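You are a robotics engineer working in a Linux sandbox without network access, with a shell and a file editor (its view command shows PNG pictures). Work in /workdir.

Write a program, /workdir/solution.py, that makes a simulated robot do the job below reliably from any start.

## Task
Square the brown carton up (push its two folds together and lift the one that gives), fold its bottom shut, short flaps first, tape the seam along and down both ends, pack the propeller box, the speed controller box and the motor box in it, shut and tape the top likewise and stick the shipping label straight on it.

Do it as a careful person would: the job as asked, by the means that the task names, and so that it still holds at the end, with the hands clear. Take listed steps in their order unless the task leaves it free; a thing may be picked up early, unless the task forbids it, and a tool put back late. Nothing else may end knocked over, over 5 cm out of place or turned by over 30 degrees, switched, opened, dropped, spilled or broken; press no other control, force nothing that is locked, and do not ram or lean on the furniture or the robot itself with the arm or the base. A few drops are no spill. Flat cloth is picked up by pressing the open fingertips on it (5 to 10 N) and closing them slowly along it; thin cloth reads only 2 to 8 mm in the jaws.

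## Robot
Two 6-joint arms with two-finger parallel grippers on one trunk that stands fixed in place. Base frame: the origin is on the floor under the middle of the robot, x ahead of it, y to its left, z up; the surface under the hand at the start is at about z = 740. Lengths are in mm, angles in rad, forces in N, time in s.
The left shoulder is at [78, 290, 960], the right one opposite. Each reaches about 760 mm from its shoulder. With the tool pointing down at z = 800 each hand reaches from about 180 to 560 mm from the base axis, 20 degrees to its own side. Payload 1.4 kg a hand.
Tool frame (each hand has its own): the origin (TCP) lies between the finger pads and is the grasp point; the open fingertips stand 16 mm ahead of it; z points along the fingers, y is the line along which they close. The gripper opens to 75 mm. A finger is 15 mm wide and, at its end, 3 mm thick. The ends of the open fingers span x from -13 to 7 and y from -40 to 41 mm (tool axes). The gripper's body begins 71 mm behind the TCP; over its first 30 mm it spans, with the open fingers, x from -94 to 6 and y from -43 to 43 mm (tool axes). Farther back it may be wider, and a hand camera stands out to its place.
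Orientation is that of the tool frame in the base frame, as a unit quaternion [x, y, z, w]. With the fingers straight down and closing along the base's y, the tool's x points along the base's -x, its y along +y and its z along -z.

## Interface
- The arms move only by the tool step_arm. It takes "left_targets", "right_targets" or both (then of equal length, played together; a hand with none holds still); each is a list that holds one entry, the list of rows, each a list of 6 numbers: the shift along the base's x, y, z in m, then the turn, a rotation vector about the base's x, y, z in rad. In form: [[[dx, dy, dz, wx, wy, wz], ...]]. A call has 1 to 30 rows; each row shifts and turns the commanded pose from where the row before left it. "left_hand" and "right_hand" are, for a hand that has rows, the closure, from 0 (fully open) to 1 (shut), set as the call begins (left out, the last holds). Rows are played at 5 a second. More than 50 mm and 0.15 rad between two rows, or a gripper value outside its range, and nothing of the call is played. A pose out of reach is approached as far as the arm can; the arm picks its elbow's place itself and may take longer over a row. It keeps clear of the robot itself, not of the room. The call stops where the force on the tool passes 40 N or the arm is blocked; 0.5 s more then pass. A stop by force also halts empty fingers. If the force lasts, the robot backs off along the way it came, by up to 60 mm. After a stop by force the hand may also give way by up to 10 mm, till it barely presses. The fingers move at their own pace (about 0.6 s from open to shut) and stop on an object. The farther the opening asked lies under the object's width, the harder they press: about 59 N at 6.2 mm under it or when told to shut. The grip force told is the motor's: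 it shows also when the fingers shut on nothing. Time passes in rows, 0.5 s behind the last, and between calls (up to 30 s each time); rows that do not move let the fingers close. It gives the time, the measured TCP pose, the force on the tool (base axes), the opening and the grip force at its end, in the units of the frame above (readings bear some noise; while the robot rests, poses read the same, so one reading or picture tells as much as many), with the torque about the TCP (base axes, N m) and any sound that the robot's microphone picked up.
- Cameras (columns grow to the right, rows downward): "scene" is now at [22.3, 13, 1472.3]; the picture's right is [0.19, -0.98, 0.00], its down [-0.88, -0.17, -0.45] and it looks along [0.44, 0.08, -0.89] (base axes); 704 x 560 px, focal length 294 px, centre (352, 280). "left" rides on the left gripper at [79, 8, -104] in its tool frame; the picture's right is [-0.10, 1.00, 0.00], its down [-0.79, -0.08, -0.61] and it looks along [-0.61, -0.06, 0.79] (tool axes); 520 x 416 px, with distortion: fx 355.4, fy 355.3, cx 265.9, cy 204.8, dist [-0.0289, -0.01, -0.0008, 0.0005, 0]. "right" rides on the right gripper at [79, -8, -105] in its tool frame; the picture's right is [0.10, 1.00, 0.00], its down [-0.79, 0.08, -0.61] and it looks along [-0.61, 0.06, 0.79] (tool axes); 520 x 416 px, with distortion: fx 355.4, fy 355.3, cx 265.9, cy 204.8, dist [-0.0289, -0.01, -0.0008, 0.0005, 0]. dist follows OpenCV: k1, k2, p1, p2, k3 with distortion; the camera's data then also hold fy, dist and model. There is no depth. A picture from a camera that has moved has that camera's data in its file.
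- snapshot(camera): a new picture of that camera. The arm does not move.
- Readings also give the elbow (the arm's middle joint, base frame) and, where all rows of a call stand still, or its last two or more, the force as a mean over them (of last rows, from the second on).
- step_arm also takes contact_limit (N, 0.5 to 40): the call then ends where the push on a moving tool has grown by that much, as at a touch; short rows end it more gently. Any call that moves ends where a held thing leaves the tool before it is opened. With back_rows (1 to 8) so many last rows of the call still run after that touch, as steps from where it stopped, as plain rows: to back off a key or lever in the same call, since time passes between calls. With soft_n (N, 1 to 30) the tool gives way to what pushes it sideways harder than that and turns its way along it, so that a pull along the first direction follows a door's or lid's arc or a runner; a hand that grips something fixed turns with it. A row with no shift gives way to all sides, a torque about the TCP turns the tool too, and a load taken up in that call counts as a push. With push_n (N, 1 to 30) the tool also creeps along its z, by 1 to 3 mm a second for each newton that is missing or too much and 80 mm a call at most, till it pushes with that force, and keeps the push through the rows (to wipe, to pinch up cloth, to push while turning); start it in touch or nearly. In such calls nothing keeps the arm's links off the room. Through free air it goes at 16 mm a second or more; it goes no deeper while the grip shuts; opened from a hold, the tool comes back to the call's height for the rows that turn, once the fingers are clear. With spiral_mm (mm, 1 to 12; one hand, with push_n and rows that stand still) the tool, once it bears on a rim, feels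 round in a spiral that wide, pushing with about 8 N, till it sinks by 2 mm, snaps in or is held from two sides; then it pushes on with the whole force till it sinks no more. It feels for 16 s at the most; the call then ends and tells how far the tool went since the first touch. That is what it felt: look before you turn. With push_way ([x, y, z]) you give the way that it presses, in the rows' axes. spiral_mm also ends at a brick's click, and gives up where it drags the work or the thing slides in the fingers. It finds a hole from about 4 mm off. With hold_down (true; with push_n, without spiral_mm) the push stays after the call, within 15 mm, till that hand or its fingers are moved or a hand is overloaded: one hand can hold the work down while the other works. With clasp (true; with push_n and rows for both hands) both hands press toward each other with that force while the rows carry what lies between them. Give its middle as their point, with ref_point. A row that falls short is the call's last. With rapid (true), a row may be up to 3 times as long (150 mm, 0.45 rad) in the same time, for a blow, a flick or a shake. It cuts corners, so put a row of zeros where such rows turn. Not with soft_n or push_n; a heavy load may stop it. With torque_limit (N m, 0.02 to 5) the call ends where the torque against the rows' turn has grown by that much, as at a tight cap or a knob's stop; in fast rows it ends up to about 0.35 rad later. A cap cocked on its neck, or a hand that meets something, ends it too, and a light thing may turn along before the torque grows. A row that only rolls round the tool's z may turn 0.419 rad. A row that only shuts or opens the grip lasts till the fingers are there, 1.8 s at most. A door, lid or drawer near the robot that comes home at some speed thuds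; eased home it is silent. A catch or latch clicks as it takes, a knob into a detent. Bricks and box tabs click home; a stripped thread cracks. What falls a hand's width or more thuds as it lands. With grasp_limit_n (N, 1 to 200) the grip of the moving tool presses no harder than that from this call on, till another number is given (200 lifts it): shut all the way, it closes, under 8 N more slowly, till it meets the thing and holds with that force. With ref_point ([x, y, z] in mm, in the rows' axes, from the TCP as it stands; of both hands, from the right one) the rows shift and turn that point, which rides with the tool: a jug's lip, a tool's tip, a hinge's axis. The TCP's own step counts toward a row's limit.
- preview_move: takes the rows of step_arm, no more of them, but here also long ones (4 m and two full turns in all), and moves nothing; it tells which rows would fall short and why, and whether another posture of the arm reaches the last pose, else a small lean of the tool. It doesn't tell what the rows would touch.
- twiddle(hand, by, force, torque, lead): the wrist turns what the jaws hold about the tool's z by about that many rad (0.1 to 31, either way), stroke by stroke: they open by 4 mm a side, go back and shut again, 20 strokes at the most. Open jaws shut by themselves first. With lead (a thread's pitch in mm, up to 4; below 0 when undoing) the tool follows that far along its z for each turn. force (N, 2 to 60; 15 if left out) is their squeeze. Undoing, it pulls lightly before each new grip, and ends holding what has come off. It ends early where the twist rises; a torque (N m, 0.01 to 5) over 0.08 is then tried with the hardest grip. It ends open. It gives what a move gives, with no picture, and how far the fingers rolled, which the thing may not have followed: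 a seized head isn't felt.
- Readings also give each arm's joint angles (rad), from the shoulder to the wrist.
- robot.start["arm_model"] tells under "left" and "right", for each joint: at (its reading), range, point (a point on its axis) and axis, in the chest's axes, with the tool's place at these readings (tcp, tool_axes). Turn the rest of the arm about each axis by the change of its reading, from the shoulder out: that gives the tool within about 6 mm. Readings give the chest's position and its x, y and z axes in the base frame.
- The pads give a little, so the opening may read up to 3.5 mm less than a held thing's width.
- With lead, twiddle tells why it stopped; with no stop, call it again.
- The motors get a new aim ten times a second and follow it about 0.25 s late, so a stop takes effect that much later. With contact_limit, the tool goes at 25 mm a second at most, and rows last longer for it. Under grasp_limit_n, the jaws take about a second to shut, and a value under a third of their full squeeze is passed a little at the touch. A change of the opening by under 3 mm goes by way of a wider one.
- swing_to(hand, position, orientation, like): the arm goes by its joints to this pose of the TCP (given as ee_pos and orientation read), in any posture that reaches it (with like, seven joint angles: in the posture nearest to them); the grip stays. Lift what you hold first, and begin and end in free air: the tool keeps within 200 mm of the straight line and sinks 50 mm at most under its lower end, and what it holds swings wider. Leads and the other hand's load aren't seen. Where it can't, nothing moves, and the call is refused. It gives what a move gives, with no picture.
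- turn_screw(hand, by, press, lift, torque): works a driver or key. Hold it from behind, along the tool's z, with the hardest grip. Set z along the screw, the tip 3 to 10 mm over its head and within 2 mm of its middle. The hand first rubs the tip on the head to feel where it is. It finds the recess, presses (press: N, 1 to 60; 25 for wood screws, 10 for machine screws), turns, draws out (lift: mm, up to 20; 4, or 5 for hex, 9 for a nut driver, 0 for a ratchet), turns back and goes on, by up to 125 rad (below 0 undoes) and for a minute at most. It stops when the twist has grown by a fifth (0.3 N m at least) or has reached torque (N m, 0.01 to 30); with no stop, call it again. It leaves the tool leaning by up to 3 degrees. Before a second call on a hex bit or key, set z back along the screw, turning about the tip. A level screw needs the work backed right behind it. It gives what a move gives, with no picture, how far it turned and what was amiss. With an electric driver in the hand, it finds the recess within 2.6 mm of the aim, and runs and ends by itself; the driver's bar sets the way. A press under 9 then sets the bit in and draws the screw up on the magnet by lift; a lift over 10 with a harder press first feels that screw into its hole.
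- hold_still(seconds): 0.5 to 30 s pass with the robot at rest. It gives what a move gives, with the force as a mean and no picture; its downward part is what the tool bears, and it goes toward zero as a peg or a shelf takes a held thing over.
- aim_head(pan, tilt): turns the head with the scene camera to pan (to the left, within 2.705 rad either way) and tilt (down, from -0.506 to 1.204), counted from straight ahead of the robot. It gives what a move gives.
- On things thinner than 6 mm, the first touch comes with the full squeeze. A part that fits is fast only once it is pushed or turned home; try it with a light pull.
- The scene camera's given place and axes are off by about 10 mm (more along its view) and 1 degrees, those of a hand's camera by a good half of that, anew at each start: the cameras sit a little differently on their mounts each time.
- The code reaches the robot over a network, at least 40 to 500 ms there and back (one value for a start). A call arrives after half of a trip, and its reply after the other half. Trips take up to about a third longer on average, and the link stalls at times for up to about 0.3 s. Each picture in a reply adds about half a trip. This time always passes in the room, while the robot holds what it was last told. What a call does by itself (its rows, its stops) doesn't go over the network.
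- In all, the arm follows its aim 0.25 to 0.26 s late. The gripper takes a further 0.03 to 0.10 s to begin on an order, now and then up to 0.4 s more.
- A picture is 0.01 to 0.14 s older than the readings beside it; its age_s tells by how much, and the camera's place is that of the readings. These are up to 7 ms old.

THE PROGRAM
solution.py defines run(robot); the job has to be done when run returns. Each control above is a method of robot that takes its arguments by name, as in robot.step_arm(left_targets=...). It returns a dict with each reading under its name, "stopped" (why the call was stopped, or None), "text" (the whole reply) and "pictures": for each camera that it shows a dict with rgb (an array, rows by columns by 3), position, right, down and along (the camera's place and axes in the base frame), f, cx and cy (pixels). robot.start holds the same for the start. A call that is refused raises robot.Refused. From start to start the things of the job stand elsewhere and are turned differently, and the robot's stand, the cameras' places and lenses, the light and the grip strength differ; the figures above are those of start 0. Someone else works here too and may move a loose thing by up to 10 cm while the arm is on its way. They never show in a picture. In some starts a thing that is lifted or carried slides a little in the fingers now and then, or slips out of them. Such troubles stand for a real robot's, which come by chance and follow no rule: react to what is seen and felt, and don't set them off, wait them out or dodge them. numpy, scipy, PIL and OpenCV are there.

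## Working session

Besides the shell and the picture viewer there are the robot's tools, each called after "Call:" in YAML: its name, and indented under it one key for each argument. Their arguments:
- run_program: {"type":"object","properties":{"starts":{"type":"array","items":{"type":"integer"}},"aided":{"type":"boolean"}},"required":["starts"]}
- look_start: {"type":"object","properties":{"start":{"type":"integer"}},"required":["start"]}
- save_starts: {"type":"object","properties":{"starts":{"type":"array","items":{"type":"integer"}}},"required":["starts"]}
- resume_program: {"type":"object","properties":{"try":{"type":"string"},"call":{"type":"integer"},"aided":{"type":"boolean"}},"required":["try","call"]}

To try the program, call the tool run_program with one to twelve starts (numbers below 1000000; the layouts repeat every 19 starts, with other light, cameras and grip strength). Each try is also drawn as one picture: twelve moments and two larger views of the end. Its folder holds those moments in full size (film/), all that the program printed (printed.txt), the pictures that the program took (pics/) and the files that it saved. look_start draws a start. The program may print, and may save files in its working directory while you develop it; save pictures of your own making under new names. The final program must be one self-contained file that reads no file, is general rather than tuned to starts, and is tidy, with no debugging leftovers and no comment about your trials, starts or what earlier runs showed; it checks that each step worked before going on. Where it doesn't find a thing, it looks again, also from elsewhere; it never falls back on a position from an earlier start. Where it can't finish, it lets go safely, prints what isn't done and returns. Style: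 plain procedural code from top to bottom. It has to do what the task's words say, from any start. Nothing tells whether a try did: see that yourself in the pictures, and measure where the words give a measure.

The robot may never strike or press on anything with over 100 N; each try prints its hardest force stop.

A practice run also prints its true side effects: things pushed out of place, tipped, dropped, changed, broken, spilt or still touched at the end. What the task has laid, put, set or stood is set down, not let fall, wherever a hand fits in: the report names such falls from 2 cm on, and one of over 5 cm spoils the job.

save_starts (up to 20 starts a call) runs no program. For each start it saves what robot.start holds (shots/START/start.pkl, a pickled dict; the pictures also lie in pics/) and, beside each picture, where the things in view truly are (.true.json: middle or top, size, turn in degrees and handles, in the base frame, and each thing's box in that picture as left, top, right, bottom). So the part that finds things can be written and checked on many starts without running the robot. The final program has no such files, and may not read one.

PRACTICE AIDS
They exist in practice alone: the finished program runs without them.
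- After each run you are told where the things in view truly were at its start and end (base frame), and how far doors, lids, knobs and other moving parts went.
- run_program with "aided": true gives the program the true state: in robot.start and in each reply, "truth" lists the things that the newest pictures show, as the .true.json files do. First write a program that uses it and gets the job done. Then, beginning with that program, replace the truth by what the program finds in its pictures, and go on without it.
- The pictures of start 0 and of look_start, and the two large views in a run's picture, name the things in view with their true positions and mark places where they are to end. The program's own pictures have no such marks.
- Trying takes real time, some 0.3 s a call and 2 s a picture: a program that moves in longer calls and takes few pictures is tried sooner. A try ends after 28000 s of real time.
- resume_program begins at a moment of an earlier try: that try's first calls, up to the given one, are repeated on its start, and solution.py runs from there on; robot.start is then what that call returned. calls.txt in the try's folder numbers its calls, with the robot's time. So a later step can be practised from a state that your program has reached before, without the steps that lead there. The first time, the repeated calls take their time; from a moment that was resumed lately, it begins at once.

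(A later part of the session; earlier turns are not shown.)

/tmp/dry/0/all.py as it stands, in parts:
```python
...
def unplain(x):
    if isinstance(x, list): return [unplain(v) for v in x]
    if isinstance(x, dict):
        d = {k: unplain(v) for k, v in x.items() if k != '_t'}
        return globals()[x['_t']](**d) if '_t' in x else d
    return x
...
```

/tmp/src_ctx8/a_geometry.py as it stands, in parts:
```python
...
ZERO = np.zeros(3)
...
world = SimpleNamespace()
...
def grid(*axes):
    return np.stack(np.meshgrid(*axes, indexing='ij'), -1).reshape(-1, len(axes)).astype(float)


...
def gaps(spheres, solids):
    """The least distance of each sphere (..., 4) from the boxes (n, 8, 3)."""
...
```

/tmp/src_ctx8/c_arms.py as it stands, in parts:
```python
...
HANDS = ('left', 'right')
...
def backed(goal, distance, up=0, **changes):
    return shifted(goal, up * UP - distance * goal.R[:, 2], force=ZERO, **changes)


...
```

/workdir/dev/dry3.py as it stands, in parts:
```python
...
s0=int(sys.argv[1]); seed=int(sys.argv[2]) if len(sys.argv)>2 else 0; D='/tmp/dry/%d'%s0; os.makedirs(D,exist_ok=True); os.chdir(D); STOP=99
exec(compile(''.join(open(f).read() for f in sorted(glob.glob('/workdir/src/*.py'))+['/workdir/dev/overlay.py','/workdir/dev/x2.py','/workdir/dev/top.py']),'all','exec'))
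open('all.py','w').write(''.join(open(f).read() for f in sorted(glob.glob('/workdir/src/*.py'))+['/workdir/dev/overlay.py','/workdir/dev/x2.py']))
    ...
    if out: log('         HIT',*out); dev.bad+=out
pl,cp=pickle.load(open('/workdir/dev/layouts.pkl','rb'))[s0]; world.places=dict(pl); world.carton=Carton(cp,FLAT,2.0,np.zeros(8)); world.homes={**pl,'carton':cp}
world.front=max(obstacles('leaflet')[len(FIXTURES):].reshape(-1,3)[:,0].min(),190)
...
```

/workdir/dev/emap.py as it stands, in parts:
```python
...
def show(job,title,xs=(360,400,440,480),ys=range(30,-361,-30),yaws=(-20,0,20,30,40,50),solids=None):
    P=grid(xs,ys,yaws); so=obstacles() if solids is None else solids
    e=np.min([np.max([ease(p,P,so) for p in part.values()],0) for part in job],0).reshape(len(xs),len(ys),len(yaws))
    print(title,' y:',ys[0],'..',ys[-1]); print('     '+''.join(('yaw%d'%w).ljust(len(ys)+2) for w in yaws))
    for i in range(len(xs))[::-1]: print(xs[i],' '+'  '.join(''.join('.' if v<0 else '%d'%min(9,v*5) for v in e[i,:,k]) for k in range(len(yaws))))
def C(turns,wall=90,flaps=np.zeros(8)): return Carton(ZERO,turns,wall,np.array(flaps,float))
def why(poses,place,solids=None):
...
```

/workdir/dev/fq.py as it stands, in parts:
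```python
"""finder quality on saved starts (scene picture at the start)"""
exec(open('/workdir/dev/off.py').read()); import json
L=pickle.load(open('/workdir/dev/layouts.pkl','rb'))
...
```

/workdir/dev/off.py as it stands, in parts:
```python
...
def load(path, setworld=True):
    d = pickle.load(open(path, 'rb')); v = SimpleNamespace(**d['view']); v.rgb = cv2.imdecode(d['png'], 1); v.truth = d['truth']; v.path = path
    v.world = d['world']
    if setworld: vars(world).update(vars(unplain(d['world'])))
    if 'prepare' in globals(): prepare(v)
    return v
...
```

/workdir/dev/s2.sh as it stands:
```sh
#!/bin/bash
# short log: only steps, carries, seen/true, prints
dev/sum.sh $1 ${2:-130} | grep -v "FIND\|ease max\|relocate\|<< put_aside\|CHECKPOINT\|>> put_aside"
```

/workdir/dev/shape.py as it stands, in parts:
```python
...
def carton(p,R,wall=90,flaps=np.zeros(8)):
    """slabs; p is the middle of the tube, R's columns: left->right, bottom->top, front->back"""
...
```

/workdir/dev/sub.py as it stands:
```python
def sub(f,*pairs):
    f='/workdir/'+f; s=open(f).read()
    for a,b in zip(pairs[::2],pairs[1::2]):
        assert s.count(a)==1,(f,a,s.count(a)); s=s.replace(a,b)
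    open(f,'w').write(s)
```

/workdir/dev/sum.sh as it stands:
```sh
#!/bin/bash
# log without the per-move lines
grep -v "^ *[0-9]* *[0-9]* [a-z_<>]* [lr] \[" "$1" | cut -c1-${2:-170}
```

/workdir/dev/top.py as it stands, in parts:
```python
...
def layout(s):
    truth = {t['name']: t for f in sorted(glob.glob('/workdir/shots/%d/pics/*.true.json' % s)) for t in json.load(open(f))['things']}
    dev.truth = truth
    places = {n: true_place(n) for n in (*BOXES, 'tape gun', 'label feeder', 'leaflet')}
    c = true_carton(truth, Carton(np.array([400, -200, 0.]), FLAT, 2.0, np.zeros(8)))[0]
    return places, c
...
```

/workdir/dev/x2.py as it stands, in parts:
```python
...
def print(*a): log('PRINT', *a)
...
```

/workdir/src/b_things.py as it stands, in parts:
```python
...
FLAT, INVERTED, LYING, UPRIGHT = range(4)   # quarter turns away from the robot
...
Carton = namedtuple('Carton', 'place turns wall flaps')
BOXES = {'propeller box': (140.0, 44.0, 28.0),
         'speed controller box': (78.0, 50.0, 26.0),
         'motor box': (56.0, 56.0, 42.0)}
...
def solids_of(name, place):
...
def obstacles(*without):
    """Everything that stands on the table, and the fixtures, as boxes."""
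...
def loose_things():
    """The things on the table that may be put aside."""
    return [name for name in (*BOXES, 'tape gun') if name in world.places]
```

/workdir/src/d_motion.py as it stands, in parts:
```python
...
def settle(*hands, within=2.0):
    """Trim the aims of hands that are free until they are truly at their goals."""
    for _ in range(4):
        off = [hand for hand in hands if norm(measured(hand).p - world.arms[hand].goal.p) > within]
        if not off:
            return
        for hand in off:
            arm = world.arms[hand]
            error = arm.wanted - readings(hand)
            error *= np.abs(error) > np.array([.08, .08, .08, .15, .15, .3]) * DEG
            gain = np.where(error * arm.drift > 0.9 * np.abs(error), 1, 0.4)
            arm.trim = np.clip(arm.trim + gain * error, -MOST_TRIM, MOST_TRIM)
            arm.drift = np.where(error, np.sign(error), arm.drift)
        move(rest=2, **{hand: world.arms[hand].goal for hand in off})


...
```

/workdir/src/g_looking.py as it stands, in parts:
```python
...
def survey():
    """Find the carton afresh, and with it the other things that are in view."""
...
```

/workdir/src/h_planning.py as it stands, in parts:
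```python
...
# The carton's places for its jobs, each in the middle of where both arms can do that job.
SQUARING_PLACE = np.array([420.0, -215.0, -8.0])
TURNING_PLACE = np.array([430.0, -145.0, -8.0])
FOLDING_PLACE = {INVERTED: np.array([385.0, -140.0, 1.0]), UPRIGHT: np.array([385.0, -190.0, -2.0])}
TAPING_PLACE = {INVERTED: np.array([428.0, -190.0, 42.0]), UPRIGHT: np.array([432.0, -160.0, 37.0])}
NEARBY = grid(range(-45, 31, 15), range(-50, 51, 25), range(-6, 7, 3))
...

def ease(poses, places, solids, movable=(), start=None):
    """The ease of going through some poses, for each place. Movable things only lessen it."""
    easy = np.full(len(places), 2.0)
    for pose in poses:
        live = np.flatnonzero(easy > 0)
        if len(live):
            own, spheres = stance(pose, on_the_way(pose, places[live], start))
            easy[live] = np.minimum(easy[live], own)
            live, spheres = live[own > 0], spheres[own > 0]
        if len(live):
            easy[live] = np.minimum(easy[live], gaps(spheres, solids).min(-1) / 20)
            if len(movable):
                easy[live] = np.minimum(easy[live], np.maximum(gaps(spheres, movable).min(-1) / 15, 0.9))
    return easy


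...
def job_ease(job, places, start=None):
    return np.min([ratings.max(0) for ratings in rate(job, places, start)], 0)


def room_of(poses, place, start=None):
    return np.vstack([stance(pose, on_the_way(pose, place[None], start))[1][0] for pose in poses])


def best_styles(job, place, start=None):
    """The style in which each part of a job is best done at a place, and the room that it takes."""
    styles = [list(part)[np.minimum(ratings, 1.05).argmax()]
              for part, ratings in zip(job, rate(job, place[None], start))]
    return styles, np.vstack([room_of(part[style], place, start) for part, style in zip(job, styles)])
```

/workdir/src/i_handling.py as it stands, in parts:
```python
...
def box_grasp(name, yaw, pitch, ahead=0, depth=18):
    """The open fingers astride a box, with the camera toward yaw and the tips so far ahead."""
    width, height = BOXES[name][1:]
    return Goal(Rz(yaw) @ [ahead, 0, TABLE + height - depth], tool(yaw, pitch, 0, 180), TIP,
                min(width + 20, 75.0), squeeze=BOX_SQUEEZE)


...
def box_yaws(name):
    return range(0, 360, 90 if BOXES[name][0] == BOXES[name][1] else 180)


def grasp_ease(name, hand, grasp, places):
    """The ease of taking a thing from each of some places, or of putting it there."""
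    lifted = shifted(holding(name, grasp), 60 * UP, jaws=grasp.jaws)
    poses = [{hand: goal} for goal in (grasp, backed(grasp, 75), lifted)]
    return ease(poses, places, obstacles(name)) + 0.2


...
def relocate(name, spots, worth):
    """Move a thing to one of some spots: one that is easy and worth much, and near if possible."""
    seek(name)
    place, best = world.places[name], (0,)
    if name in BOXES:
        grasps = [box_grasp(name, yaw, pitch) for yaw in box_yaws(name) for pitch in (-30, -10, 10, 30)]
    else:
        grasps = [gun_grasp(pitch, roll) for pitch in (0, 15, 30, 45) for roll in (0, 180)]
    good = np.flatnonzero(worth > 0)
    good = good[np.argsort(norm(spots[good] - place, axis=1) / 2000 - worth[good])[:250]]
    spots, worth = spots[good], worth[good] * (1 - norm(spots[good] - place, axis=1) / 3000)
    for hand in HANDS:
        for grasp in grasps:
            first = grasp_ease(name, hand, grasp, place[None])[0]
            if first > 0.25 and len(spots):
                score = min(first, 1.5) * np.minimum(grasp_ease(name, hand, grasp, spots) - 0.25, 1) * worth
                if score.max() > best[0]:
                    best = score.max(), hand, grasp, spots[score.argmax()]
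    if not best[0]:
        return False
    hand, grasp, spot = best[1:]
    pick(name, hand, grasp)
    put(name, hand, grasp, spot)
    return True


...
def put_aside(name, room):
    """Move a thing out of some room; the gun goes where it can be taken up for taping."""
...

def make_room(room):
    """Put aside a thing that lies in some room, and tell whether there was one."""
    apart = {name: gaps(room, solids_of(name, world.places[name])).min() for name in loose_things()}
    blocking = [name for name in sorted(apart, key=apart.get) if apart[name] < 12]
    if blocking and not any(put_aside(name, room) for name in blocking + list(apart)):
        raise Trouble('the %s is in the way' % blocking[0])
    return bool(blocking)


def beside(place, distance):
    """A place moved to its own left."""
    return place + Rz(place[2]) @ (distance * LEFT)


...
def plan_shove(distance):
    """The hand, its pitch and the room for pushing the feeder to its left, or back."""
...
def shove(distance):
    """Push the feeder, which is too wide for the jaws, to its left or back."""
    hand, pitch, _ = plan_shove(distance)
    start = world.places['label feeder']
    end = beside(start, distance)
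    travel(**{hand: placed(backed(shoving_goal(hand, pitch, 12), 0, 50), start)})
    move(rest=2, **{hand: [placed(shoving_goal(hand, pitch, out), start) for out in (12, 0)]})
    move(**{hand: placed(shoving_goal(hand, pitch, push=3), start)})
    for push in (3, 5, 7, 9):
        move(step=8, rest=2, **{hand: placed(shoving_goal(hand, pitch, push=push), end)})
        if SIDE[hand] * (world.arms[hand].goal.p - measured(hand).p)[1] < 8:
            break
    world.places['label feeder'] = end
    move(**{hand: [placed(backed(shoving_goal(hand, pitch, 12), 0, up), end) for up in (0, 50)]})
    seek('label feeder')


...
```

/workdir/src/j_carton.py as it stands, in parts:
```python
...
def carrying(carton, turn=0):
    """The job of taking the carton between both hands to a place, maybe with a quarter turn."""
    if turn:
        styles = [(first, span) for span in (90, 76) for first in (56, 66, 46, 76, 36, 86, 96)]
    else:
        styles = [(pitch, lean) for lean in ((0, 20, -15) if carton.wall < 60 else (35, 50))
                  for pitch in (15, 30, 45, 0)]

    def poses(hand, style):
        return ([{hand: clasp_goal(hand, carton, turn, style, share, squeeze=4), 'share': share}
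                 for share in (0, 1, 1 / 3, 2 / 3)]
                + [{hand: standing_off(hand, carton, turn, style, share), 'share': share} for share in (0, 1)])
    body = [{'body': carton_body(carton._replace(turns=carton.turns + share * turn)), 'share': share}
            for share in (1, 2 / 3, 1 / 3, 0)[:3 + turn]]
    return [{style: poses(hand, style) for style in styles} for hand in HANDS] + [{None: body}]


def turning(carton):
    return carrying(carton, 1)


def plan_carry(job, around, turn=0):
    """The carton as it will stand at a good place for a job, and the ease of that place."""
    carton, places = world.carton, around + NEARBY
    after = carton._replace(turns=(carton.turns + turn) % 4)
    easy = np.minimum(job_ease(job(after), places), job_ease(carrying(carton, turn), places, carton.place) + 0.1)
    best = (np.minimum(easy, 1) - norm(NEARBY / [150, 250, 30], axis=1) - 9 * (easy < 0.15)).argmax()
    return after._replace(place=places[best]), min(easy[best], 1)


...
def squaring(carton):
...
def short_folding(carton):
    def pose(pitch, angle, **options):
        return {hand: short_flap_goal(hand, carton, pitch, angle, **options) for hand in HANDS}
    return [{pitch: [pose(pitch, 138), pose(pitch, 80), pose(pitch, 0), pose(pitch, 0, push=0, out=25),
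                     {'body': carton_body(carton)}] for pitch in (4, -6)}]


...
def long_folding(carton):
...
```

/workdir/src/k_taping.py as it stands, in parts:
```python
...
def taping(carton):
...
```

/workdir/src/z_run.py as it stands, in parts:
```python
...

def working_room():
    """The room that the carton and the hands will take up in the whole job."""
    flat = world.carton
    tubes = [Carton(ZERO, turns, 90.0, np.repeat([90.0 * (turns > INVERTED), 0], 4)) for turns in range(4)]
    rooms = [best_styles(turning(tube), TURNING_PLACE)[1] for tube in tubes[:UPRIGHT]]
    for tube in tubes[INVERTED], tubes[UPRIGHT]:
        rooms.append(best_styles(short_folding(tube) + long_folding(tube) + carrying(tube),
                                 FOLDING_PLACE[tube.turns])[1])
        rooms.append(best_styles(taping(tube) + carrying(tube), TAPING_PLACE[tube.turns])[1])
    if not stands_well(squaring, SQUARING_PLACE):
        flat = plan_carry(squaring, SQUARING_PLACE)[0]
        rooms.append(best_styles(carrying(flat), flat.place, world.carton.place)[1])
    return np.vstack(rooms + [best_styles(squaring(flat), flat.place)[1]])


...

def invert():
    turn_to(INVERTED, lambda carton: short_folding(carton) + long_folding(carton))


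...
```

```bash
cd /workdir; cat > /tmp/w9.py <<'E'
exec(open('/workdir/dev/off.py').read()); exec(open('/workdir/dev/emap.py').read()); exec(open('/workdir/dev/top.py').read())
L=pickle.load(open('/workdir/dev/layouts.pkl','rb'))
tubes = [Carton(ZERO, t, 90.0, np.repeat([90.0 * (t > INVERTED), 0], 4)) for t in range(4)]
F=C(FLAT,2)
xs=(370,390,410,430,450,470); ys=range(-100,-281,-20)
job=turning(tubes[0])
show(job[:1],'left',xs,ys,(-20,-14,-8,-2,4,10))
show(job[1:2],'right',xs,ys,(-20,-14,-8,-2,4,10))
for pl in ([430,-145,-8.],[430,-200,-8.]):
  for part in job[:2]:
    e=[ease(p,np.array([pl]),obstacles())[0] for p in part.values()]; print(np.round(e,2)); st=list(part)[np.argmax(e)]; print(st); why(part[st],pl)
E
time python3 /tmp/w9.py
```

```text
left  y: -100 .. -280
     yaw-20      yaw-14      yaw-8       yaw-2       yaw4        yaw10       
470  ..00...0..  210.0230.1  2245641352  6666566646  6666666666  6666666666
450  ....11...1  234420132.  6653466435  6666666665  6666666666  6666666666
430  3210.012..  3223553024  6666655653  6666666666  6666666666  6666666666
410  123431.130  6664346523  6666666566  6666666666  6666666666  6666666666
390  1212354113  6666663564  6666666665  6666666664  6666666666  6666666666
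370  6665324631  5666666556  6666666633  6666666666  6666666666  6666666666
right  y: -100 .. -280
     yaw-20      yaw-14      yaw-8       yaw-2       yaw4        yaw10       
470  655662122.  6641452.3.  13630.3...  31.12.....  130.......  ..........
450  454344101.  5563123...  41352.0...  630.1.....  .12.......  0.........
430  3232122...  4234100...  63023.....  353.......  1.1.......  2.........
410  31.01.2...  230130....  3320......  123.......  3.........  1.........
390  010.......  .01.0.....  1010......  30........  4.........  ..........
370  ..........  1..0......  00........  12........  1.........  ..........
[ -6.9  -1.6 -11.8  -0.1 -16.3  -2.   -3.5   0.2   1.2  -4.8  -0.1  -9.9  -2.   -3.5]
(66, 76)
0 l m0.25 J4 0.25 aimJ4 0.24 gap 61(#25) aimfix 59 self 189
1 l m0.25 J4 0.56 aimJ4 0.59 gap 123(#38) aimfix 123 self 203
2 l m0.89 J6 0.89 aimJ6 0.89 gap 171(#25) aimfix 168 self 225
3 l m0.82 J5 0.84 aimJ5 0.79 gap 162(#38) aimfix 162 self 231
4 l m0.26 J4 0.26 aimJ4 0.26 gap 65(#25) aimfix 65 self 182
5 l m0.25 J4 0.48 aimJ4 0.48 gap 126(#38) aimfix 126 self 196
[-1.8 -0.7 -4.  -3.9 -7.  -7.1 -9.2  0.   0.3 -1.  -3.9 -3.1 -7.1 -9.2]
(66, 76)
0 r m0.04 J4 0.04 aimJ4 0.05 gap 7(#25) aimfix 7 self 102
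1 r m0.34 J4 0.34 aimJ4 0.34 gap 155(#38) aimfix 155 self 187
2 r m0.39 J6 0.39 aimJ6 0.39 gap 143(#22) aimfix 143 self 145
3 r m0.39 J6 0.39 aimJ6 0.39 gap 180(#38) aimfix 180 self 190
4 r m0.16 J3 0.16 aimJ3 0.16 gap 20(#25) aimfix 20 self 107
5 r m0.22 J4 0.22 aimJ4 0.22 gap 154(#38) aimfix 154 self 179
[ -9.5  -4.4 -14.4   0.3 -19.1  -0.8  -2.3  -2.3   1.   -7.5   0.8 -12.5  -0.8  -2.3]
(66, 76)
0 l m0.35 J4 0.35 aimJ4 0.33 gap 65(#25) aimfix 62 self 207
1 l m0.12 J4 0.55 aimJ4 0.59 gap 107(#38) aimfix 107 self 203
2 l m0.96 J6 0.96 aimJ6 0.96 gap 156(#34) aimfix 153 self 235
3 l m0.66 J5 0.90 aimJ5 0.85 gap 153(#38) aimfix 153 self 232
4 l m0.34 J4 0.34 aimJ4 0.34 gap 69(#25) aimfix 69 self 200
5 l m0.14 J4 0.51 aimJ4 0.51 gap 114(#38) aimfix 114 self 198
[-3.4 -1.4 -6.6 -0.6 -7.4 -5.4 -9.  -0.6 -0.7 -2.5 -0.6 -4.9 -5.4 -9. ]
(76, 90)
0 r m-0.07 J4 -0.07 aimJ4 -0.06 gap -11(#25) aimfix -11 self 117
1 r m0.06 J4 0.06 aimJ4 0.05 gap 142(#38) aimfix 142 self 167
2 r m0.07 J6 0.07 aimJ6 0.07 gap 130(#22) aimfix 129 self 148
3 r m0.13 J6 0.13 aimJ6 0.13 gap 176(#38) aimfix 176 self 187
4 r m0.06 J6 0.06 aimJ6 0.06 gap 3(#25) aimfix 3 self 129
5 r m-0.05 J4 -0.05 aimJ4 -0.05 gap 138(#38) aimfix 138 self 156
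real	0m1.647s
user	0m1.714s
sys	0m0.108s
```

```bash
cd /workdir; python3 - <<'E'
exec(open('dev/sub.py').read())
sub('src/j_carton.py','for span in (90, 76) for first in (56, 66, 46, 76, 36, 86, 96)]','for span in (86, 76) for first in range(38, 87, 4)]')
E
cat > /tmp/w9.py <<'E'
exec(open('/workdir/dev/off.py').read()); exec(open('/workdir/dev/emap.py').read()); exec(open('/workdir/dev/top.py').read())
L=pickle.load(open('/workdir/dev/layouts.pkl','rb'))
tubes = [Carton(ZERO, t, 90.0, np.repeat([90.0 * (t > INVERTED), 0], 4)) for t in range(4)]
F=C(FLAT,2)
xs=(370,390,410,430,450,470); ys=range(-100,-281,-20)
import collections
for t in tubes[:3]:
    show(turning(t),'turn %d'%t.turns,xs,ys,(-26,-20,-14,-8,-2,4,10))
    P=grid((410,430,450),(-120,-140,-160,-180),(-14,-8,-2))
    for part in turning(t)[:2]:
        e=np.array([ease(p,P,obstacles()) for p in part.values()]); print(sorted(collections.Counter([list(part)[i] for i in e.argmax(0)]).items()))
E
time python3 /tmp/w9.py; grep -h "<< arrange\|<< carry" runs/044*/out.txt | head -20
```

```text
turn 0  y: -100 .. -280
     yaw-26      yaw-20      yaw-14      yaw-8       yaw-2       yaw4        yaw10       
470  ..........  ..00......  33223230..  6563442...  35232.....  412.......  ..........
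450  ..........  012111....  54344231..  6645420...  63430.....  242.......  2.........
430  0..0......  22322212..  4443340...  65533.....  4542......  530.......  2.........
410  ..00010...  2310111...  232221....  3344......  543.......  31........  0.........
390  ..........  .000......  11101.....  2121......  33........  4.........  ..........
370  ..........  ..........  0000......  000.......  21........  1.........  ..........
[((54, 86), 1), ((58, 76), 2), ((58, 86), 2), ((62, 76), 3), ((62, 86), 3), ((66, 76), 5), ((66, 86), 5), ((70, 76), 6), ((70, 86), 2), ((74, 76), 5), ((78, 76), 2)]
[((46, 76), 1), ((50, 76), 2), ((54, 76), 4), ((58, 76), 8), ((62, 76), 7), ((66, 76), 5), ((66, 86), 1), ((70, 76), 3), ((70, 86), 1), ((74, 76), 2), ((78, 76), 1), ((78, 86), 1)]
turn 1  y: -100 .. -280
     yaw-26      yaw-20      yaw-14      yaw-8       yaw-2       yaw4        yaw10       
470  ..........  322321....  666565541.  6666652...  66662.....  662.......  2.........
450  221.......  43453431..  66566651..  666663....  66650.....  651.......  2.........
430  332231....  66544441..  5644542...  56553.....  6651......  64........  1.........
410  11123232..  3443231...  54433.....  45420.....  552.......  62........  0.........
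390  ...0133...  112333....  43330.....  434.......  43........  3.........  ..........
370  .....2....  ..022.....  2322......  321.......  30........  0.........  ..........
[((50, 86), 2), ((54, 86), 2), ((58, 86), 3), ((62, 76), 2), ((62, 86), 4), ((66, 76), 3), ((66, 86), 6), ((70, 76), 3), ((70, 86), 2), ((74, 76), 4), ((74, 86), 4), ((78, 76), 1)]
[((42, 76), 1), ((46, 76), 2), ((50, 76), 5), ((54, 76), 6), ((58, 76), 4), ((62, 76), 5), ((62, 86), 1), ((66, 76), 1), ((66, 86), 1), ((70, 76), 3), ((70, 86), 2), ((74, 76), 1), ((74, 86), 3), ((78, 76), 1)]
turn 2  y: -100 .. -280
     yaw-26      yaw-20      yaw-14      yaw-8       yaw-2       yaw4        yaw10       
470  ..........  321220....  445545330.  6666652...  66663.....  663.......  3.........
450  010.......  43233230..  56665641..  6666620...  66640.....  652.......  3.........
430  122021....  54354443..  6666640...  66663.....  6652......  630.......  2.........
410  ..001221..  2335443...  655551....  6654......  663.......  61........  0.........
390  .....131..  .00244....  34442.....  5441......  65........  4.........  ..........
370  ......1...  ....20....  0123......  443.......  51........  1.........  ..........
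[((50, 86), 1), ((54, 86), 2), ((58, 76), 2), ((58, 86), 3), ((62, 76), 4), ((62, 86), 4), ((66, 76), 4), ((66, 86), 5), ((70, 76), 4), ((70, 86), 2), ((74, 76), 4), ((78, 76), 1)]
[((42, 76), 2), ((46, 76), 4), ((50, 76), 6), ((54, 76), 5), ((58, 76), 5), ((62, 76), 1), ((62, 86), 1), ((66, 76), 3), ((66, 86), 4), ((70, 76), 1), ((74, 86), 2), ((78, 86), 2)]
      << arrange [15, -22, 0]
      << arrange [15, -22, 0]
      << arrange [28, -22, 0]
      << arrange [4]
      << arrange [15, 0, 0]
      << arrange [4]
      << arrange [('left', 74, 90), ('left', 62, 90), None]
      << arrange [('left', 74, 90), ('left', 74, 90), None]
      << arrange [('left', 74, 90), ('left', 74, 90), None]
      << arrange [('left', 74, 90), ('left', 74, 90), None]
      << arrange [15, 0, 0]
      << arrange [4]
      << arrange [('left', 74, 90), ('left', 62, 90), None]
      << arrange [('left', 74, 90), ('left', 62, 90), None]
      << arrange [('left', 74, 90), ('left', 62, 90), None]
      << arrange [('left', 74, 90), ('left', 62, 90), None]
      << arrange [('left', 74, 90), ('left', 62, 90), None]
real	0m10.167s
user	0m9.984s
sys	0m0.348s
```

```bash
cd /workdir; python3 - <<'E'
exec(open('dev/sub.py').read())
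sub('src/j_carton.py','for span in (86, 76) for first in range(38, 87, 4)]','for span in (86, 76) for first in range(46, 79, 4)]')
sub('src/h_planning.py','np.array([420.0, -215.0, -8.0])','np.array([435.0, -205.0, -8.0])','np.array([430.0, -145.0, -8.0])','np.array([440.0, -140.0, -8.0])',
 'np.array([385.0, -140.0, 1.0])','np.array([380.0, -130.0, 0.0])')
E
cat > /tmp/w9.py <<'E'
exec(open('/workdir/dev/off.py').read()); exec(open('/workdir/dev/emap.py').read()); exec(open('/workdir/dev/top.py').read())
L=pickle.load(open('/workdir/dev/layouts.pkl','rb'))
tubes = [Carton(ZERO, t, 90.0, np.repeat([90.0 * (t > INVERTED), 0], 4)) for t in range(4)]
F=C(FLAT,2)
jobs=[(squaring(F),SQUARING_PLACE)]+[(turning(t),TURNING_PLACE) for t in tubes[:3]]
for s in sorted(L):
    pl=L[s][0]; o='%2d %s carton %s'%(s,pl['label feeder'].round(0),L[s][1].round(0))
    for d in (0,40,80,120,160):
        world.places={'tape gun':np.array([2000,0,0.]),'leaflet':pl['leaflet'],'label feeder':beside(pl['label feeder'],d)}
        e=[job_ease(j,a+NEARBY[::1]).max() for j,a in jobs]
        o+=' | %d:'%d+','.join('%.1f'%x for x in e)
        if min(e)>.85: break
    sys.stdout.write(o+'\n')
E
time python3 /tmp/w9.py
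```

```text
 0 [501. 150.   0.] carton [ 365. -150.   -0.] | 0:0.6,0.9,1.2,-0.0 | 40:1.0,1.0,1.2,1.2
 1 [583. 205.  -3.] carton [ 492. -210.   -3.] | 0:1.2,1.2,1.2,1.2
 2 [551. 100.   0.] carton [ 440. -221.   -0.] | 0:0.2,1.2,1.2,0.6 | 40:0.7,1.2,1.2,0.8 | 80:1.1,1.2,1.2,0.8 | 120:1.2,1.2,1.2,1.2
 3 [620.  76.   7.] carton [ 390. -251.    0.] | 0:0.9,1.2,1.2,1.2
 4 [509.  48.  16.] carton [ 346. -271.   26.] | 0:-0.2,0.9,0.9,-0.0 | 40:-0.1,0.9,0.9,-0.0 | 80:0.4,0.9,0.9,-0.0 | 120:0.8,0.9,1.2,0.8 | 160:1.1,1.1,1.2,1.2
 5 [586.  96.   6.] carton [ 444. -202.  -30.] | 0:0.8,1.2,1.2,1.2 | 40:1.0,1.2,1.2,1.2
 6 [413.  86.  22.] carton [ 367. -180.   40.] | 0:-0.1,0.3,1.0,0.3 | 40:0.5,0.5,1.2,0.7 | 80:0.7,0.7,1.2,1.2 | 120:0.9,0.9,1.2,1.2
 7 [501.   0.   0.] carton [ 365. -300.   -0.] | 0:-0.2,0.3,0.8,-0.0 | 40:-0.2,0.9,0.9,-0.0 | 80:-0.2,1.0,0.9,-0.0 | 120:0.0,1.1,0.9,-0.0 | 160:0.8,0.9,1.2,-0.0
 8 [572. 156. -22.] carton [ 389. -132.   28.] | 0:1.1,1.2,1.2,1.2
 9 [528.  56.  25.] carton [ 332. -268.  -25.] | 0:-0.2,1.0,1.0,-0.0 | 40:-0.0,1.1,1.0,-0.0 | 80:0.3,0.9,0.9,-0.0 | 120:0.7,0.8,1.1,1.0 | 160:1.0,1.1,1.2,1.2
10 [498.  16.  13.] carton [ 338. -285.   -7.] | 0:-0.2,0.5,0.8,-0.0 | 40:-0.2,0.7,0.9,-0.0 | 80:-0.0,0.8,0.8,-0.0 | 120:0.5,0.8,1.0,0.4 | 160:1.0,0.9,1.2,1.2
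11 [530. 139.   9.] carton [ 487. -194.    4.] | 0:0.5,1.2,1.0,0.2 | 40:1.0,1.0,1.2,0.8 | 80:1.2,1.2,1.2,1.2
12 [467. 165. -17.] carton [ 397. -257.   18.] | 0:0.8,0.8,1.2,0.7 | 40:1.0,1.1,1.2,1.2
13 [501.  50.   0.] carton [ 365. -250.   -0.] | 0:-0.2,0.9,0.9,-0.0 | 40:-0.0,1.1,0.9,-0.0 | 80:0.4,0.9,0.9,-0.0 | 120:0.9,0.9,1.2,0.3 | 160:1.1,1.1,1.2,1.2
14 [620.  46.   5.] carton [ 453. -342.   16.] | 0:0.8,1.2,1.2,1.2 | 40:0.9,1.2,1.2,1.2
15 [601.  50.   0.] carton [ 465. -250.   -0.] | 0:0.5,1.2,1.2,1.2 | 40:0.9,1.2,1.2,1.2
16 [504.  32.  -2.] carton [ 463. -281.  -19.] | 0:-0.2,0.7,0.9,-0.0 | 40:-0.2,0.9,0.9,-0.0 | 80:-0.0,1.2,0.9,-0.0 | 120:0.6,0.9,1.2,-0.0 | 160:1.0,1.0,1.2,1.2
17 [601. 150.   0.] carton [ 434. -107.   -3.] | 0:1.2,1.2,1.2,1.2
18 [511.  68.  16.] carton [ 450. -270.   -9.] | 0:-0.2,0.9,0.9,-0.0 | 40:-0.0,1.0,0.9,-0.0 | 80:0.5,0.9,1.2,-0.0 | 120:1.0,0.9,1.2,1.2
real	5m14.602s
user	5m9.782s
sys	0m4.489s
```

```bash
cd /workdir; python3 - <<'E'
exec(open('dev/sub.py').read())
s=open('src/z_run.py').read()
a=s.index('def working_room'); b=s.index('def invert')
s=s[:a]+'''def carton_jobs():
    """The jobs on the carton, each with the place near which it is done; the widest come first."""
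    tubes = [Carton(ZERO, turns, 90.0, np.repeat([90.0 * (turns > INVERTED), 0], 4)) for turns in range(4)]
    jobs = [(squaring(world.carton), SQUARING_PLACE)]
    jobs += [(turning(tube), TURNING_PLACE) for tube in tubes[LYING::-1]]
    for tube in tubes[INVERTED], tubes[UPRIGHT]:
        jobs.append((short_folding(tube) + long_folding(tube) + carrying(tube), FOLDING_PLACE[tube.turns]))
        jobs.append((taping(tube) + carrying(tube), TAPING_PLACE[tube.turns]))
    return jobs


def plan_room():
    """How far the feeder has to go to its left, and the room that the whole job then takes."""
    feeder, jobs = world.places['label feeder'], carton_jobs()
    for distance in (0, 50, 90, 130, 165, 200):
        world.places['label feeder'] = beside(feeder, distance)
        if all(job_ease(job, around + NEARBY).max() > (0.85 if distance else 0.55) for job, around in jobs[:4]):
            break
    places = [choose(around, job_ease(job, around + NEARBY))[0] for job, around in jobs]
    rooms = [best_styles(job, place)[1] for (job, _), place in zip(jobs, places)]
    rooms.append(best_styles(carrying(world.carton), places[0], world.carton.place)[1])
    world.places['label feeder'] = feeder
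    return distance, np.vstack(rooms + ([plan_shove(distance)[2]] if distance else []))


def clear_table():
    """Put aside what lies in the room that the job takes."""
    distance, world.room = plan_room()
    for name in loose_things():
        if is_in(world.room, name):
            put_aside(name, world.room)
    if distance:
        shove(distance)
    survey()


'''+s[b:]
open('src/z_run.py','w').write(s)
sub('src/h_planning.py','''def room_of(''','''def choose(around, easy):
    """The best of the places nearby another, given their ease; and its ease."""
    best = (np.minimum(easy, 1) - norm(NEARBY / [150, 250, 30], axis=1) - 9 * (easy < 0.15)).argmax()
    return around + NEARBY[best], min(easy[best], 1)


def room_of(''')
sub('src/j_carton.py','''    easy = np.minimum(job_ease(job(after), places), job_ease(carrying(carton, turn), places, carton.place) + 0.1)
    best = (np.minimum(easy, 1) - norm(NEARBY / [150, 250, 30], axis=1) - 9 * (easy < 0.15)).argmax()
    return after._replace(place=places[best]), min(easy[best], 1)
''','''    place, easy = choose(around, np.minimum(job_ease(job(after), places),
                                            job_ease(carrying(carton, turn), places, carton.place) + 0.1))
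    return after._replace(place=place), easy
''')
sub('src/i_handling.py','''def make_room(room):
    """Put aside a thing that lies in some room, and tell whether there was one."""
    apart = {name: gaps(room, solids_of(name, world.places[name])).min() for name in loose_things()}
    blocking = [name for name in sorted(apart, key=apart.get) if apart[name] < 12]
    if blocking and not any(put_aside(name, room) for name in blocking + list(apart)):
''','''def is_in(room, name):
    return gaps(room, solids_of(name, world.places[name])).min() < 12


def make_room(room):
    """Put aside a thing that lies in some room, and tell whether there was one."""
    blocking = [name for name in loose_things() if is_in(room, name)]
    if blocking and not any(put_aside(name, room) for name in blocking + loose_things()):
''','''    hand, pitch, _ = plan_shove(distance)
    start =''','''    for _ in range(4):
        hand, pitch, room = plan_shove(distance)
        if not make_room(room):
            break
    start =''',
'''    return ease(poses, places, obstacles(name)) + 0.2
''','''    return ease(poses, places, obstacles(name), slack=4)
''','if first > 0.25 and len(spots):\n                score = min(first, 1.5) * np.minimum(grasp_ease(name, hand, grasp, spots) - 0.25, 1) * worth','if first > 0.2 and len(spots):\n                score = min(first, 1.2) * np.minimum(grasp_ease(name, hand, grasp, spots) - 0.4, 0.8) * worth')
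sub('src/h_planning.py','movable=(), start=None):','movable=(), start=None, slack=0):','gaps(spheres, solids).min(-1) / 20)','(gaps(spheres, solids).min(-1) + slack) / 20)')
E
time dev/dall.sh 0 0 7
```

```text
7 FAIL pack the boxes: Trouble('the motor box is out of reach') cpu 71 sim 675 calls 214 views 33 carries 6 picks 6 []
0 FAIL stick the label on: Trouble('there is no place for the carton') cpu 108 sim 1157 calls 386 views 52 carries 15 picks 9 []
real	1m48.480s
user	2m56.599s
sys	0m1.898s
```

```bash
cd /workdir; dev/s2.sh /tmp/dry/0/out.txt | grep -v "near\|SEEN" | head -90; grep -A12 "STEP 8" /tmp/dry/7/out.txt | cut -c1-150
```

```text
STEP 1 make room
   1  >> pick tape gun right
   5  >> put tape gun right [ 350. -695.   10.]
  11  >> shove 50
STEP 2 square the carton up
  17  >> arrange squaring [ 435. -205.   -8.]
  17  >> carry squaring [ 435. -205.   -8.]
      << arrange [15, 0, 0, (66, 76), (66, 76), None]
STEP 3 stand it on its head
  48  >> arrange turning [ 440. -140.   -8.]
      << arrange [(70, 76), (66, 76), None]
  48  >> carry <lambda> [ 380. -130.    0.] 1
STEP 4 fold the short bottom flaps
  58  >> arrange short_folding [ 380. -130.    0.]
      << arrange [4]
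STEP 5 fold the long bottom flaps
  66  >> arrange <lambda> [ 380. -130.    0.]
      << arrange [('left', 74, 90), ('left', 74, 90), None]
  76  >> arrange <lambda> [ 380. -130.    0.]
      << arrange [('left', 74, 90), None]
STEP 6 tape the bottom
  86  >> arrange taping [ 428. -190.   42.]
  86  >> carry taping [ 428. -190.   42.]
      << arrange [None]
  95  >> pick tape gun right
  99  >> run_tape
 128  >> put tape gun right [ 350. -695.   10.]
STEP 7 turn it upright
 136  >> arrange turning [ 440. -140.   -8.]
 136  >> carry turning [ 440. -140.   -8.]
      << arrange [(74, 76), (58, 76), None]
 145  >> carry turning [ 440. -140.   -8.] 1
 155  >> arrange turning [ 440. -140.   -8.]
      << arrange [(70, 76), (62, 76), None]
 155  >> carry <lambda> [ 385. -190.   -2.] 1
STEP 8 pack the boxes
 165  >> arrange packing [ 385. -190.   -2.]
      << arrange [('right', 1, 1), None]
 165  >> pick propeller box left
 169  >> put propeller box left [360.  90. -60.]
 176  >> pick propeller box right
 188  >> arrange packing [ 385. -190.   -2.]
      << arrange [('right', 1, 1), None]
 188  >> pick speed controller box left
 192  >> put speed controller box left [255.  20.   0.]
 199  >> pick speed controller box right
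 211  >> arrange packing [ 385. -190.   -2.]
      << arrange [('right', 1, 1), None]
 211  >> pick motor box left
 215  >> put motor box left [255.  90. -90.]
 222  >> pick motor box right
STEP 9 fold the short top flaps
 235  >> arrange short_folding [ 385. -190.   -2.]
      << arrange [4]
STEP 10 fold the long top flaps
 243  >> arrange <lambda> [ 385. -190.   -2.]
      << arrange [('left', 74, 90), ('left', 74, 90), None]
 253  >> arrange <lambda> [ 385. -190.   -2.]
      << arrange [('left', 74, 90), None]
STEP 11 tape the top
 263  >> arrange taping [ 432. -160.   37.]
 263  >> carry taping [ 432. -160.   37.]
      << arrange [None]
 272  >> pick tape gun right
 276  >> run_tape
 305  >> put tape gun right [ 350. -695.   10.]
STEP 12 stick the label on
 314  >> arrange labelling [ 432. -160.   37.]
 314  >> carry labelling [ 432. -160.   37.]
 323  >> carry labelling [ 432. -160.   37.]
 332  >> carry labelling [ 432. -160.   37.]
 341  >> carry labelling [ 432. -160.   37.]
 350  >> carry labelling [ 432. -160.   37.]
 359  >> carry labelling [ 432. -160.   37.]
 368  >> carry labelling [ 432. -160.   37.]
 377  >> carry labelling [ 432. -160.   37.]
Traceback (most recent call last):
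  File "/workdir/dev/dry3.py", line 50, in <module>
    try: step()
         ~~~~^^
  File "all", line 2044, in stick_label
  File "all", line 2286, in g
  File "all", line 1600, in arrange
Trouble: there is no place for the carton

STEP 8 pack the boxes
 176  >> arrange packing [ 385. -190.   -2.]
      ease max 1.17 at [ 385. -190.   -5.], n>0.7: 1 of 1
      << arrange [('right', 1, 1), None]
 176  >> relocate propeller box
 176  >> pick propeller box left
 177  549 play l [312. 265. 824.] e [ 0. -0. -0.] [ 0.  0. -0.] F [0. 0. 0.] w64
 178  552 play l [325. 265. 750.] e [0. 0. 0.] [-0.  0. -0.] F [0. 0. 0.] w64
 179  555 play l [325. 265. 750.] e [0. 0. 0.] [-0.  0. -0.] F [0. 0. 0.] w42
 180  557 play l [325. 265. 810.] e [-0.  0.  0.] [-0.  0.  0.] F [-0. -0.  0.] w42
 180  >> put propeller box left [325.  55. -30.]
 181  563 play l [325.  55. 810.] e [-0. -0.  0.] [-0. -0.  0.] F [ 0. -0. -0.] w42
 182  566 play l [325.  55. 758.] e [-0.  0.  0.] [-0. -0.  0.] F [-0. -0.  0.] w42
```

View /tmp/dry/7/map.png

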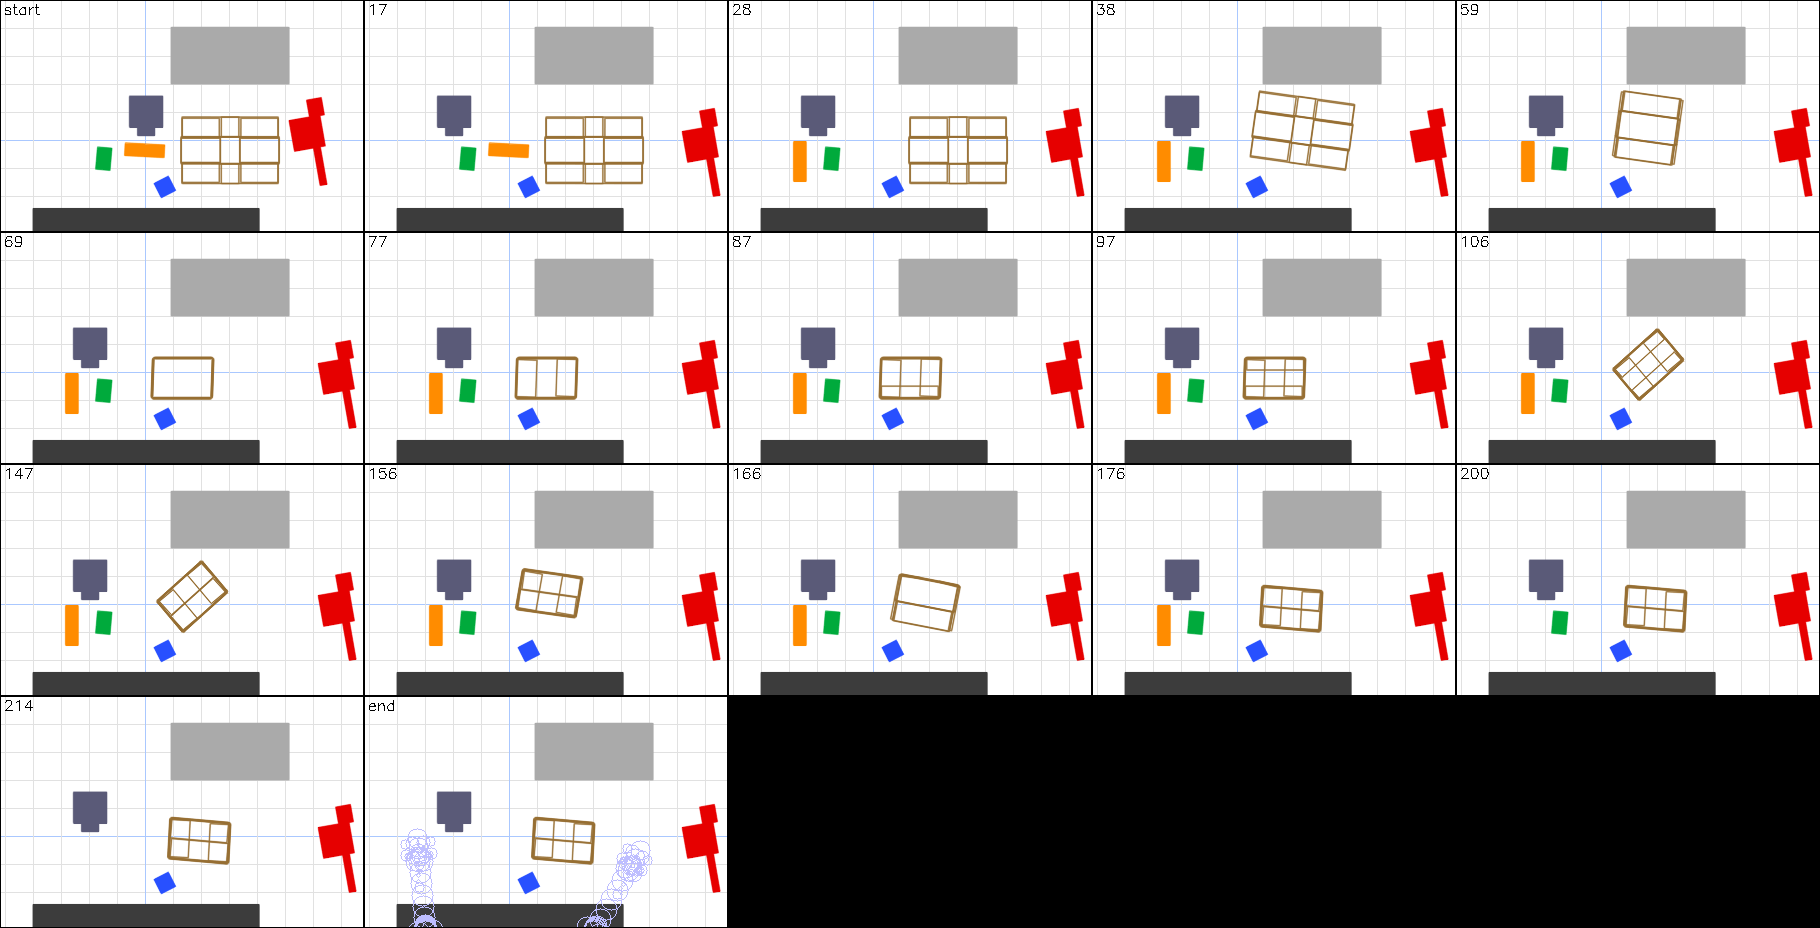

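```bash
cd /workdir; cat > /tmp/w9.py <<'E'
exec(open('/workdir/dev/off.py').read()); exec(open('/workdir/dev/emap.py').read()); exec(open('/workdir/dev/top.py').read())
import builtins; print=builtins.print
L=pickle.load(open('/workdir/dev/layouts.pkl','rb'))
U=Carton(FOLDING_PLACE[UPRIGHT],UPRIGHT,90.,np.repeat([90.,0],4))
for s in sorted(L):
    pl=L[s][0]; o='%2d'%s
    for name in BOXES:
        o+=' | %s'%pl[name].round(0)
        grasps = [box_grasp(name, yaw, pitch) for yaw in box_yaws(name) for pitch in (-30, -10, 10, 30)]
        for c in (None,U):
            world.places=dict(pl); world.carton=c
            o+=' '+','.join('%.1f'%max(-.1,max(grasp_ease(name,h,g,pl[name][None])[0] for g in grasps)) for h in HANDS)
    print(o)
vars(world).update(vars(unplain(pickle.load(open('/tmp/dry/7/world.pkl','rb')))))
name='motor box'
for h in HANDS:
  for yaw in box_yaws(name):
    for pitch in (-45,-30,-10,10,30,45):
        g=box_grasp(name,yaw,pitch); e=grasp_ease(name,h,g,world.places[name][None])[0]
        if e>-.5: print(h,yaw,pitch,round(e,2)); why([{h:g},{h:backed(g,75)}],world.places[name],obstacles(name))
E
time python3 /tmp/w9.py
```

```text
 0 | [365. 155. -93.] 0.5,-0.1 0.5,-0.1 | [222. 278.   2.] 0.9,-0.1 0.9,-0.1 | [237. 108. -65.] 1.3,0.5 1.3,0.5
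 1 | [ 469.   75. -103.] 1.4,1.4 1.4,-0.1 | [396. 284.  81.] 1.4,-0.1 1.4,-0.1 | [327.  28.  -6.] 1.4,1.4 1.4,1.4
 2 | [415. 105. -93.] 0.5,-0.1 0.5,-0.1 | [299. 194.  64.] 1.4,1.4 1.4,1.4 | [341.  30. -88.] 1.4,1.4 1.4,1.4
 3 | [486.  44. 111.] -0.1,0.5 -0.1,0.5 | [393. 200. -30.] 1.4,-0.1 1.4,-0.1 | [359.  25. -96.] 1.4,1.4 1.4,1.4
 4 | [349. 124.  92.] 1.4,1.2 1.4,0.7 | [263.  57.   8.] 0.2,0.2 0.2,0.2 | [263. -31. -71.] 1.4,1.4 1.0,0.4
 5 | [ 445.  117. -127.] 1.2,0.9 1.2,0.9 | [306. 222. 121.] 1.4,0.5 1.4,0.5 | [ 292.   31. -178.] 1.4,1.4 1.4,1.4
 6 | [ 245.  144. -178.] 0.0,0.4 0.0,0.4 | [414. 236.  -4.] 1.4,-0.1 1.4,-0.1 | [ 306.  309. -148.] 1.4,-0.1 1.4,-0.1
 7 | [365.   5. -93.] -0.1,-0.1 -0.1,-0.1 | [335. 151. 175.] 1.4,1.3 1.4,1.3 | [234. -67.  27.] 1.1,1.4 -0.0,0.2
 8 | [ 415.  168. -102.] 1.2,0.8 1.2,0.8 | [304. 232. -63.] 1.4,-0.1 1.4,-0.1 | [303. 137. -79.] 1.4,1.4 1.4,1.4
 9 | [362. 176. -31.] 1.4,-0.1 1.4,-0.1 | [236. 198. 112.] 0.6,0.6 0.6,0.6 | [272.  28.  32.] 1.4,1.4 1.4,1.4
10 | [369.  12. -87.] -0.1,-0.1 -0.1,-0.1 | [240. 165.  73.] 1.4,0.7 1.4,0.7 | [291.  59.  96.] 1.3,1.2 1.3,1.2
11 | [499. 305.   0.] 1.4,-0.1 1.4,-0.1 | [380. 321.  89.] 0.2,-0.1 0.2,-0.1 | [ 390.   92. -101.] 1.4,1.4 1.4,1.4
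12 | [ 448.    3. -177.] 1.4,1.4 1.2,1.2 | [314. 217. 131.] 1.4,-0.1 1.4,-0.1 | [298.  75.  31.] 1.4,1.4 1.4,1.4
13 | [278. 204.  -5.] 1.4,-0.1 1.4,-0.1 | [349. 105.  49.] 1.4,1.0 1.4,1.0 | [240. -21. 166.] 0.7,1.4 0.7,1.0
14 | [496.  69.  72.] -0.1,-0.1 -0.1,-0.1 | [389. 152.  54.] 1.4,1.4 1.4,1.4 | [344. -13.  53.] 1.4,1.4 1.1,1.4
15 | [425. 171. 116.] 1.4,-0.1 1.4,-0.1 | [ 318.  147. -105.] 1.4,1.1 1.4,1.1 | [326. -11. 154.] 1.4,1.4 1.0,1.4
16 | [ 390.  176. -154.] 1.4,1.4 1.4,1.4 | [346. -17.  61.] 1.4,1.4 0.6,-0.1 | [568. 182. -75.] 1.4,-0.1 1.4,-0.1
17 | [465. 155. -93.] 0.5,-0.1 0.5,-0.1 | [339. 308.  96.] 1.4,-0.1 1.4,-0.1 | [381. 136. -17.] 1.4,1.1 1.4,1.1
18 | [397. 234. 100.] 1.4,-0.1 1.4,-0.1 | [304.  22.  97.] 1.4,1.4 1.4,1.2 | [ 273. -154.  173.] 1.4,1.4 0.2,-0.1
left 0 -30 -0.08
0 l m0.37 J6 0.37 aimJ6 0.37 gap -6(#24) aimfix 22 self 209
1 l m0.27 J6 0.27 aimJ6 0.27 gap -8(#6) aimfix 64 self 193
left 0 -10 -0.16
0 l m0.55 J6 0.55 aimJ6 0.55 gap -3(#12) aimfix -3 self 212
1 l m0.51 J6 0.51 aimJ6 0.51 gap 22(#9) aimfix 22 self 199
left 90 -10 0.17
0 l m0.84 J4 0.95 aimJ4 0.95 gap -1(#8) aimfix 17 self 195
1 l m0.74 J4 0.74 aimJ4 0.74 gap 11(#7) aimfix 11 self 163
left 180 -30 -0.49
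0 l m0.31 J6 0.31 aimJ6 0.31 gap -10(#18) aimfix -10 self 207
1 l m0.20 J6 0.20 aimJ6 0.20 gap -16(#6) aimfix -16 self 190
left 180 30 -0.28
0 l m0.67 J4 0.67 aimJ4 0.67 gap -10(#24) aimfix 51 self 207
1 l m0.40 J4 0.40 aimJ4 0.40 gap -16(#7) aimfix 97 self 184
left 180 45 -0.34
0 l m0.51 J4 0.51 aimJ4 0.51 gap -11(#7) aimfix 85 self 169
1 l m0.20 J4 0.20 aimJ4 0.20 gap -4(#5) aimfix 104 self 140
right 90 -10 0.15
0 r m0.06 J6 0.06 aimJ6 0.06 gap -1(#8) aimfix 3 self 159
1 r m0.02 J6 0.02 aimJ6 0.02 gap 11(#7) aimfix 11 self 141
right 180 -30 -0.27
0 r m0.46 J3 0.46 aimJ3 0.46 gap -5(#18) aimfix -5 self 127
1 r m0.46 J3 0.46 aimJ3 0.46 gap -16(#6) aimfix -16 self 72
right 180 30 -0.23
0 r m0.31 J4 0.31 aimJ4 0.31 gap -9(#9) aimfix 58 self 112
1 r m-0.00 J4 -0.00 aimJ4 -0.00 gap -16(#7) aimfix 97 self 72
right 180 45 -0.35
0 r m-0.04 J4 -0.04 aimJ4 -0.04 gap -11(#7) aimfix 76 self 63
1 r m-0.58 J4 -0.58 aimJ4 -0.58 gap -8(#5) aimfix 36 self 7
right 270 -30 -0.4
0 r m0.67 J3 0.67 aimJ3 0.67 gap -12(#21) aimfix 8 self 159
1 r m0.65 J6 0.65 aimJ6 0.65 gap -10(#21) aimfix 37 self 140
right 270 -10 0.19
0 r m0.81 J3 0.81 aimJ3 0.81 gap 4(#8) aimfix 4 self 175
1 r m0.78 J4 0.78 aimJ4 0.78 gap 17(#6) aimfix 17 self 156
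right 270 10 -0.38
0 r m0.87 J4 0.87 aimJ4 0.87 gap 8(#13) aimfix 8 self 183
1 r m0.58 J4 0.58 aimJ4 0.58 gap -8(#8) aimfix -8 self 167
real	0m8.709s
user	0m8.856s
sys	0m0.044s
```

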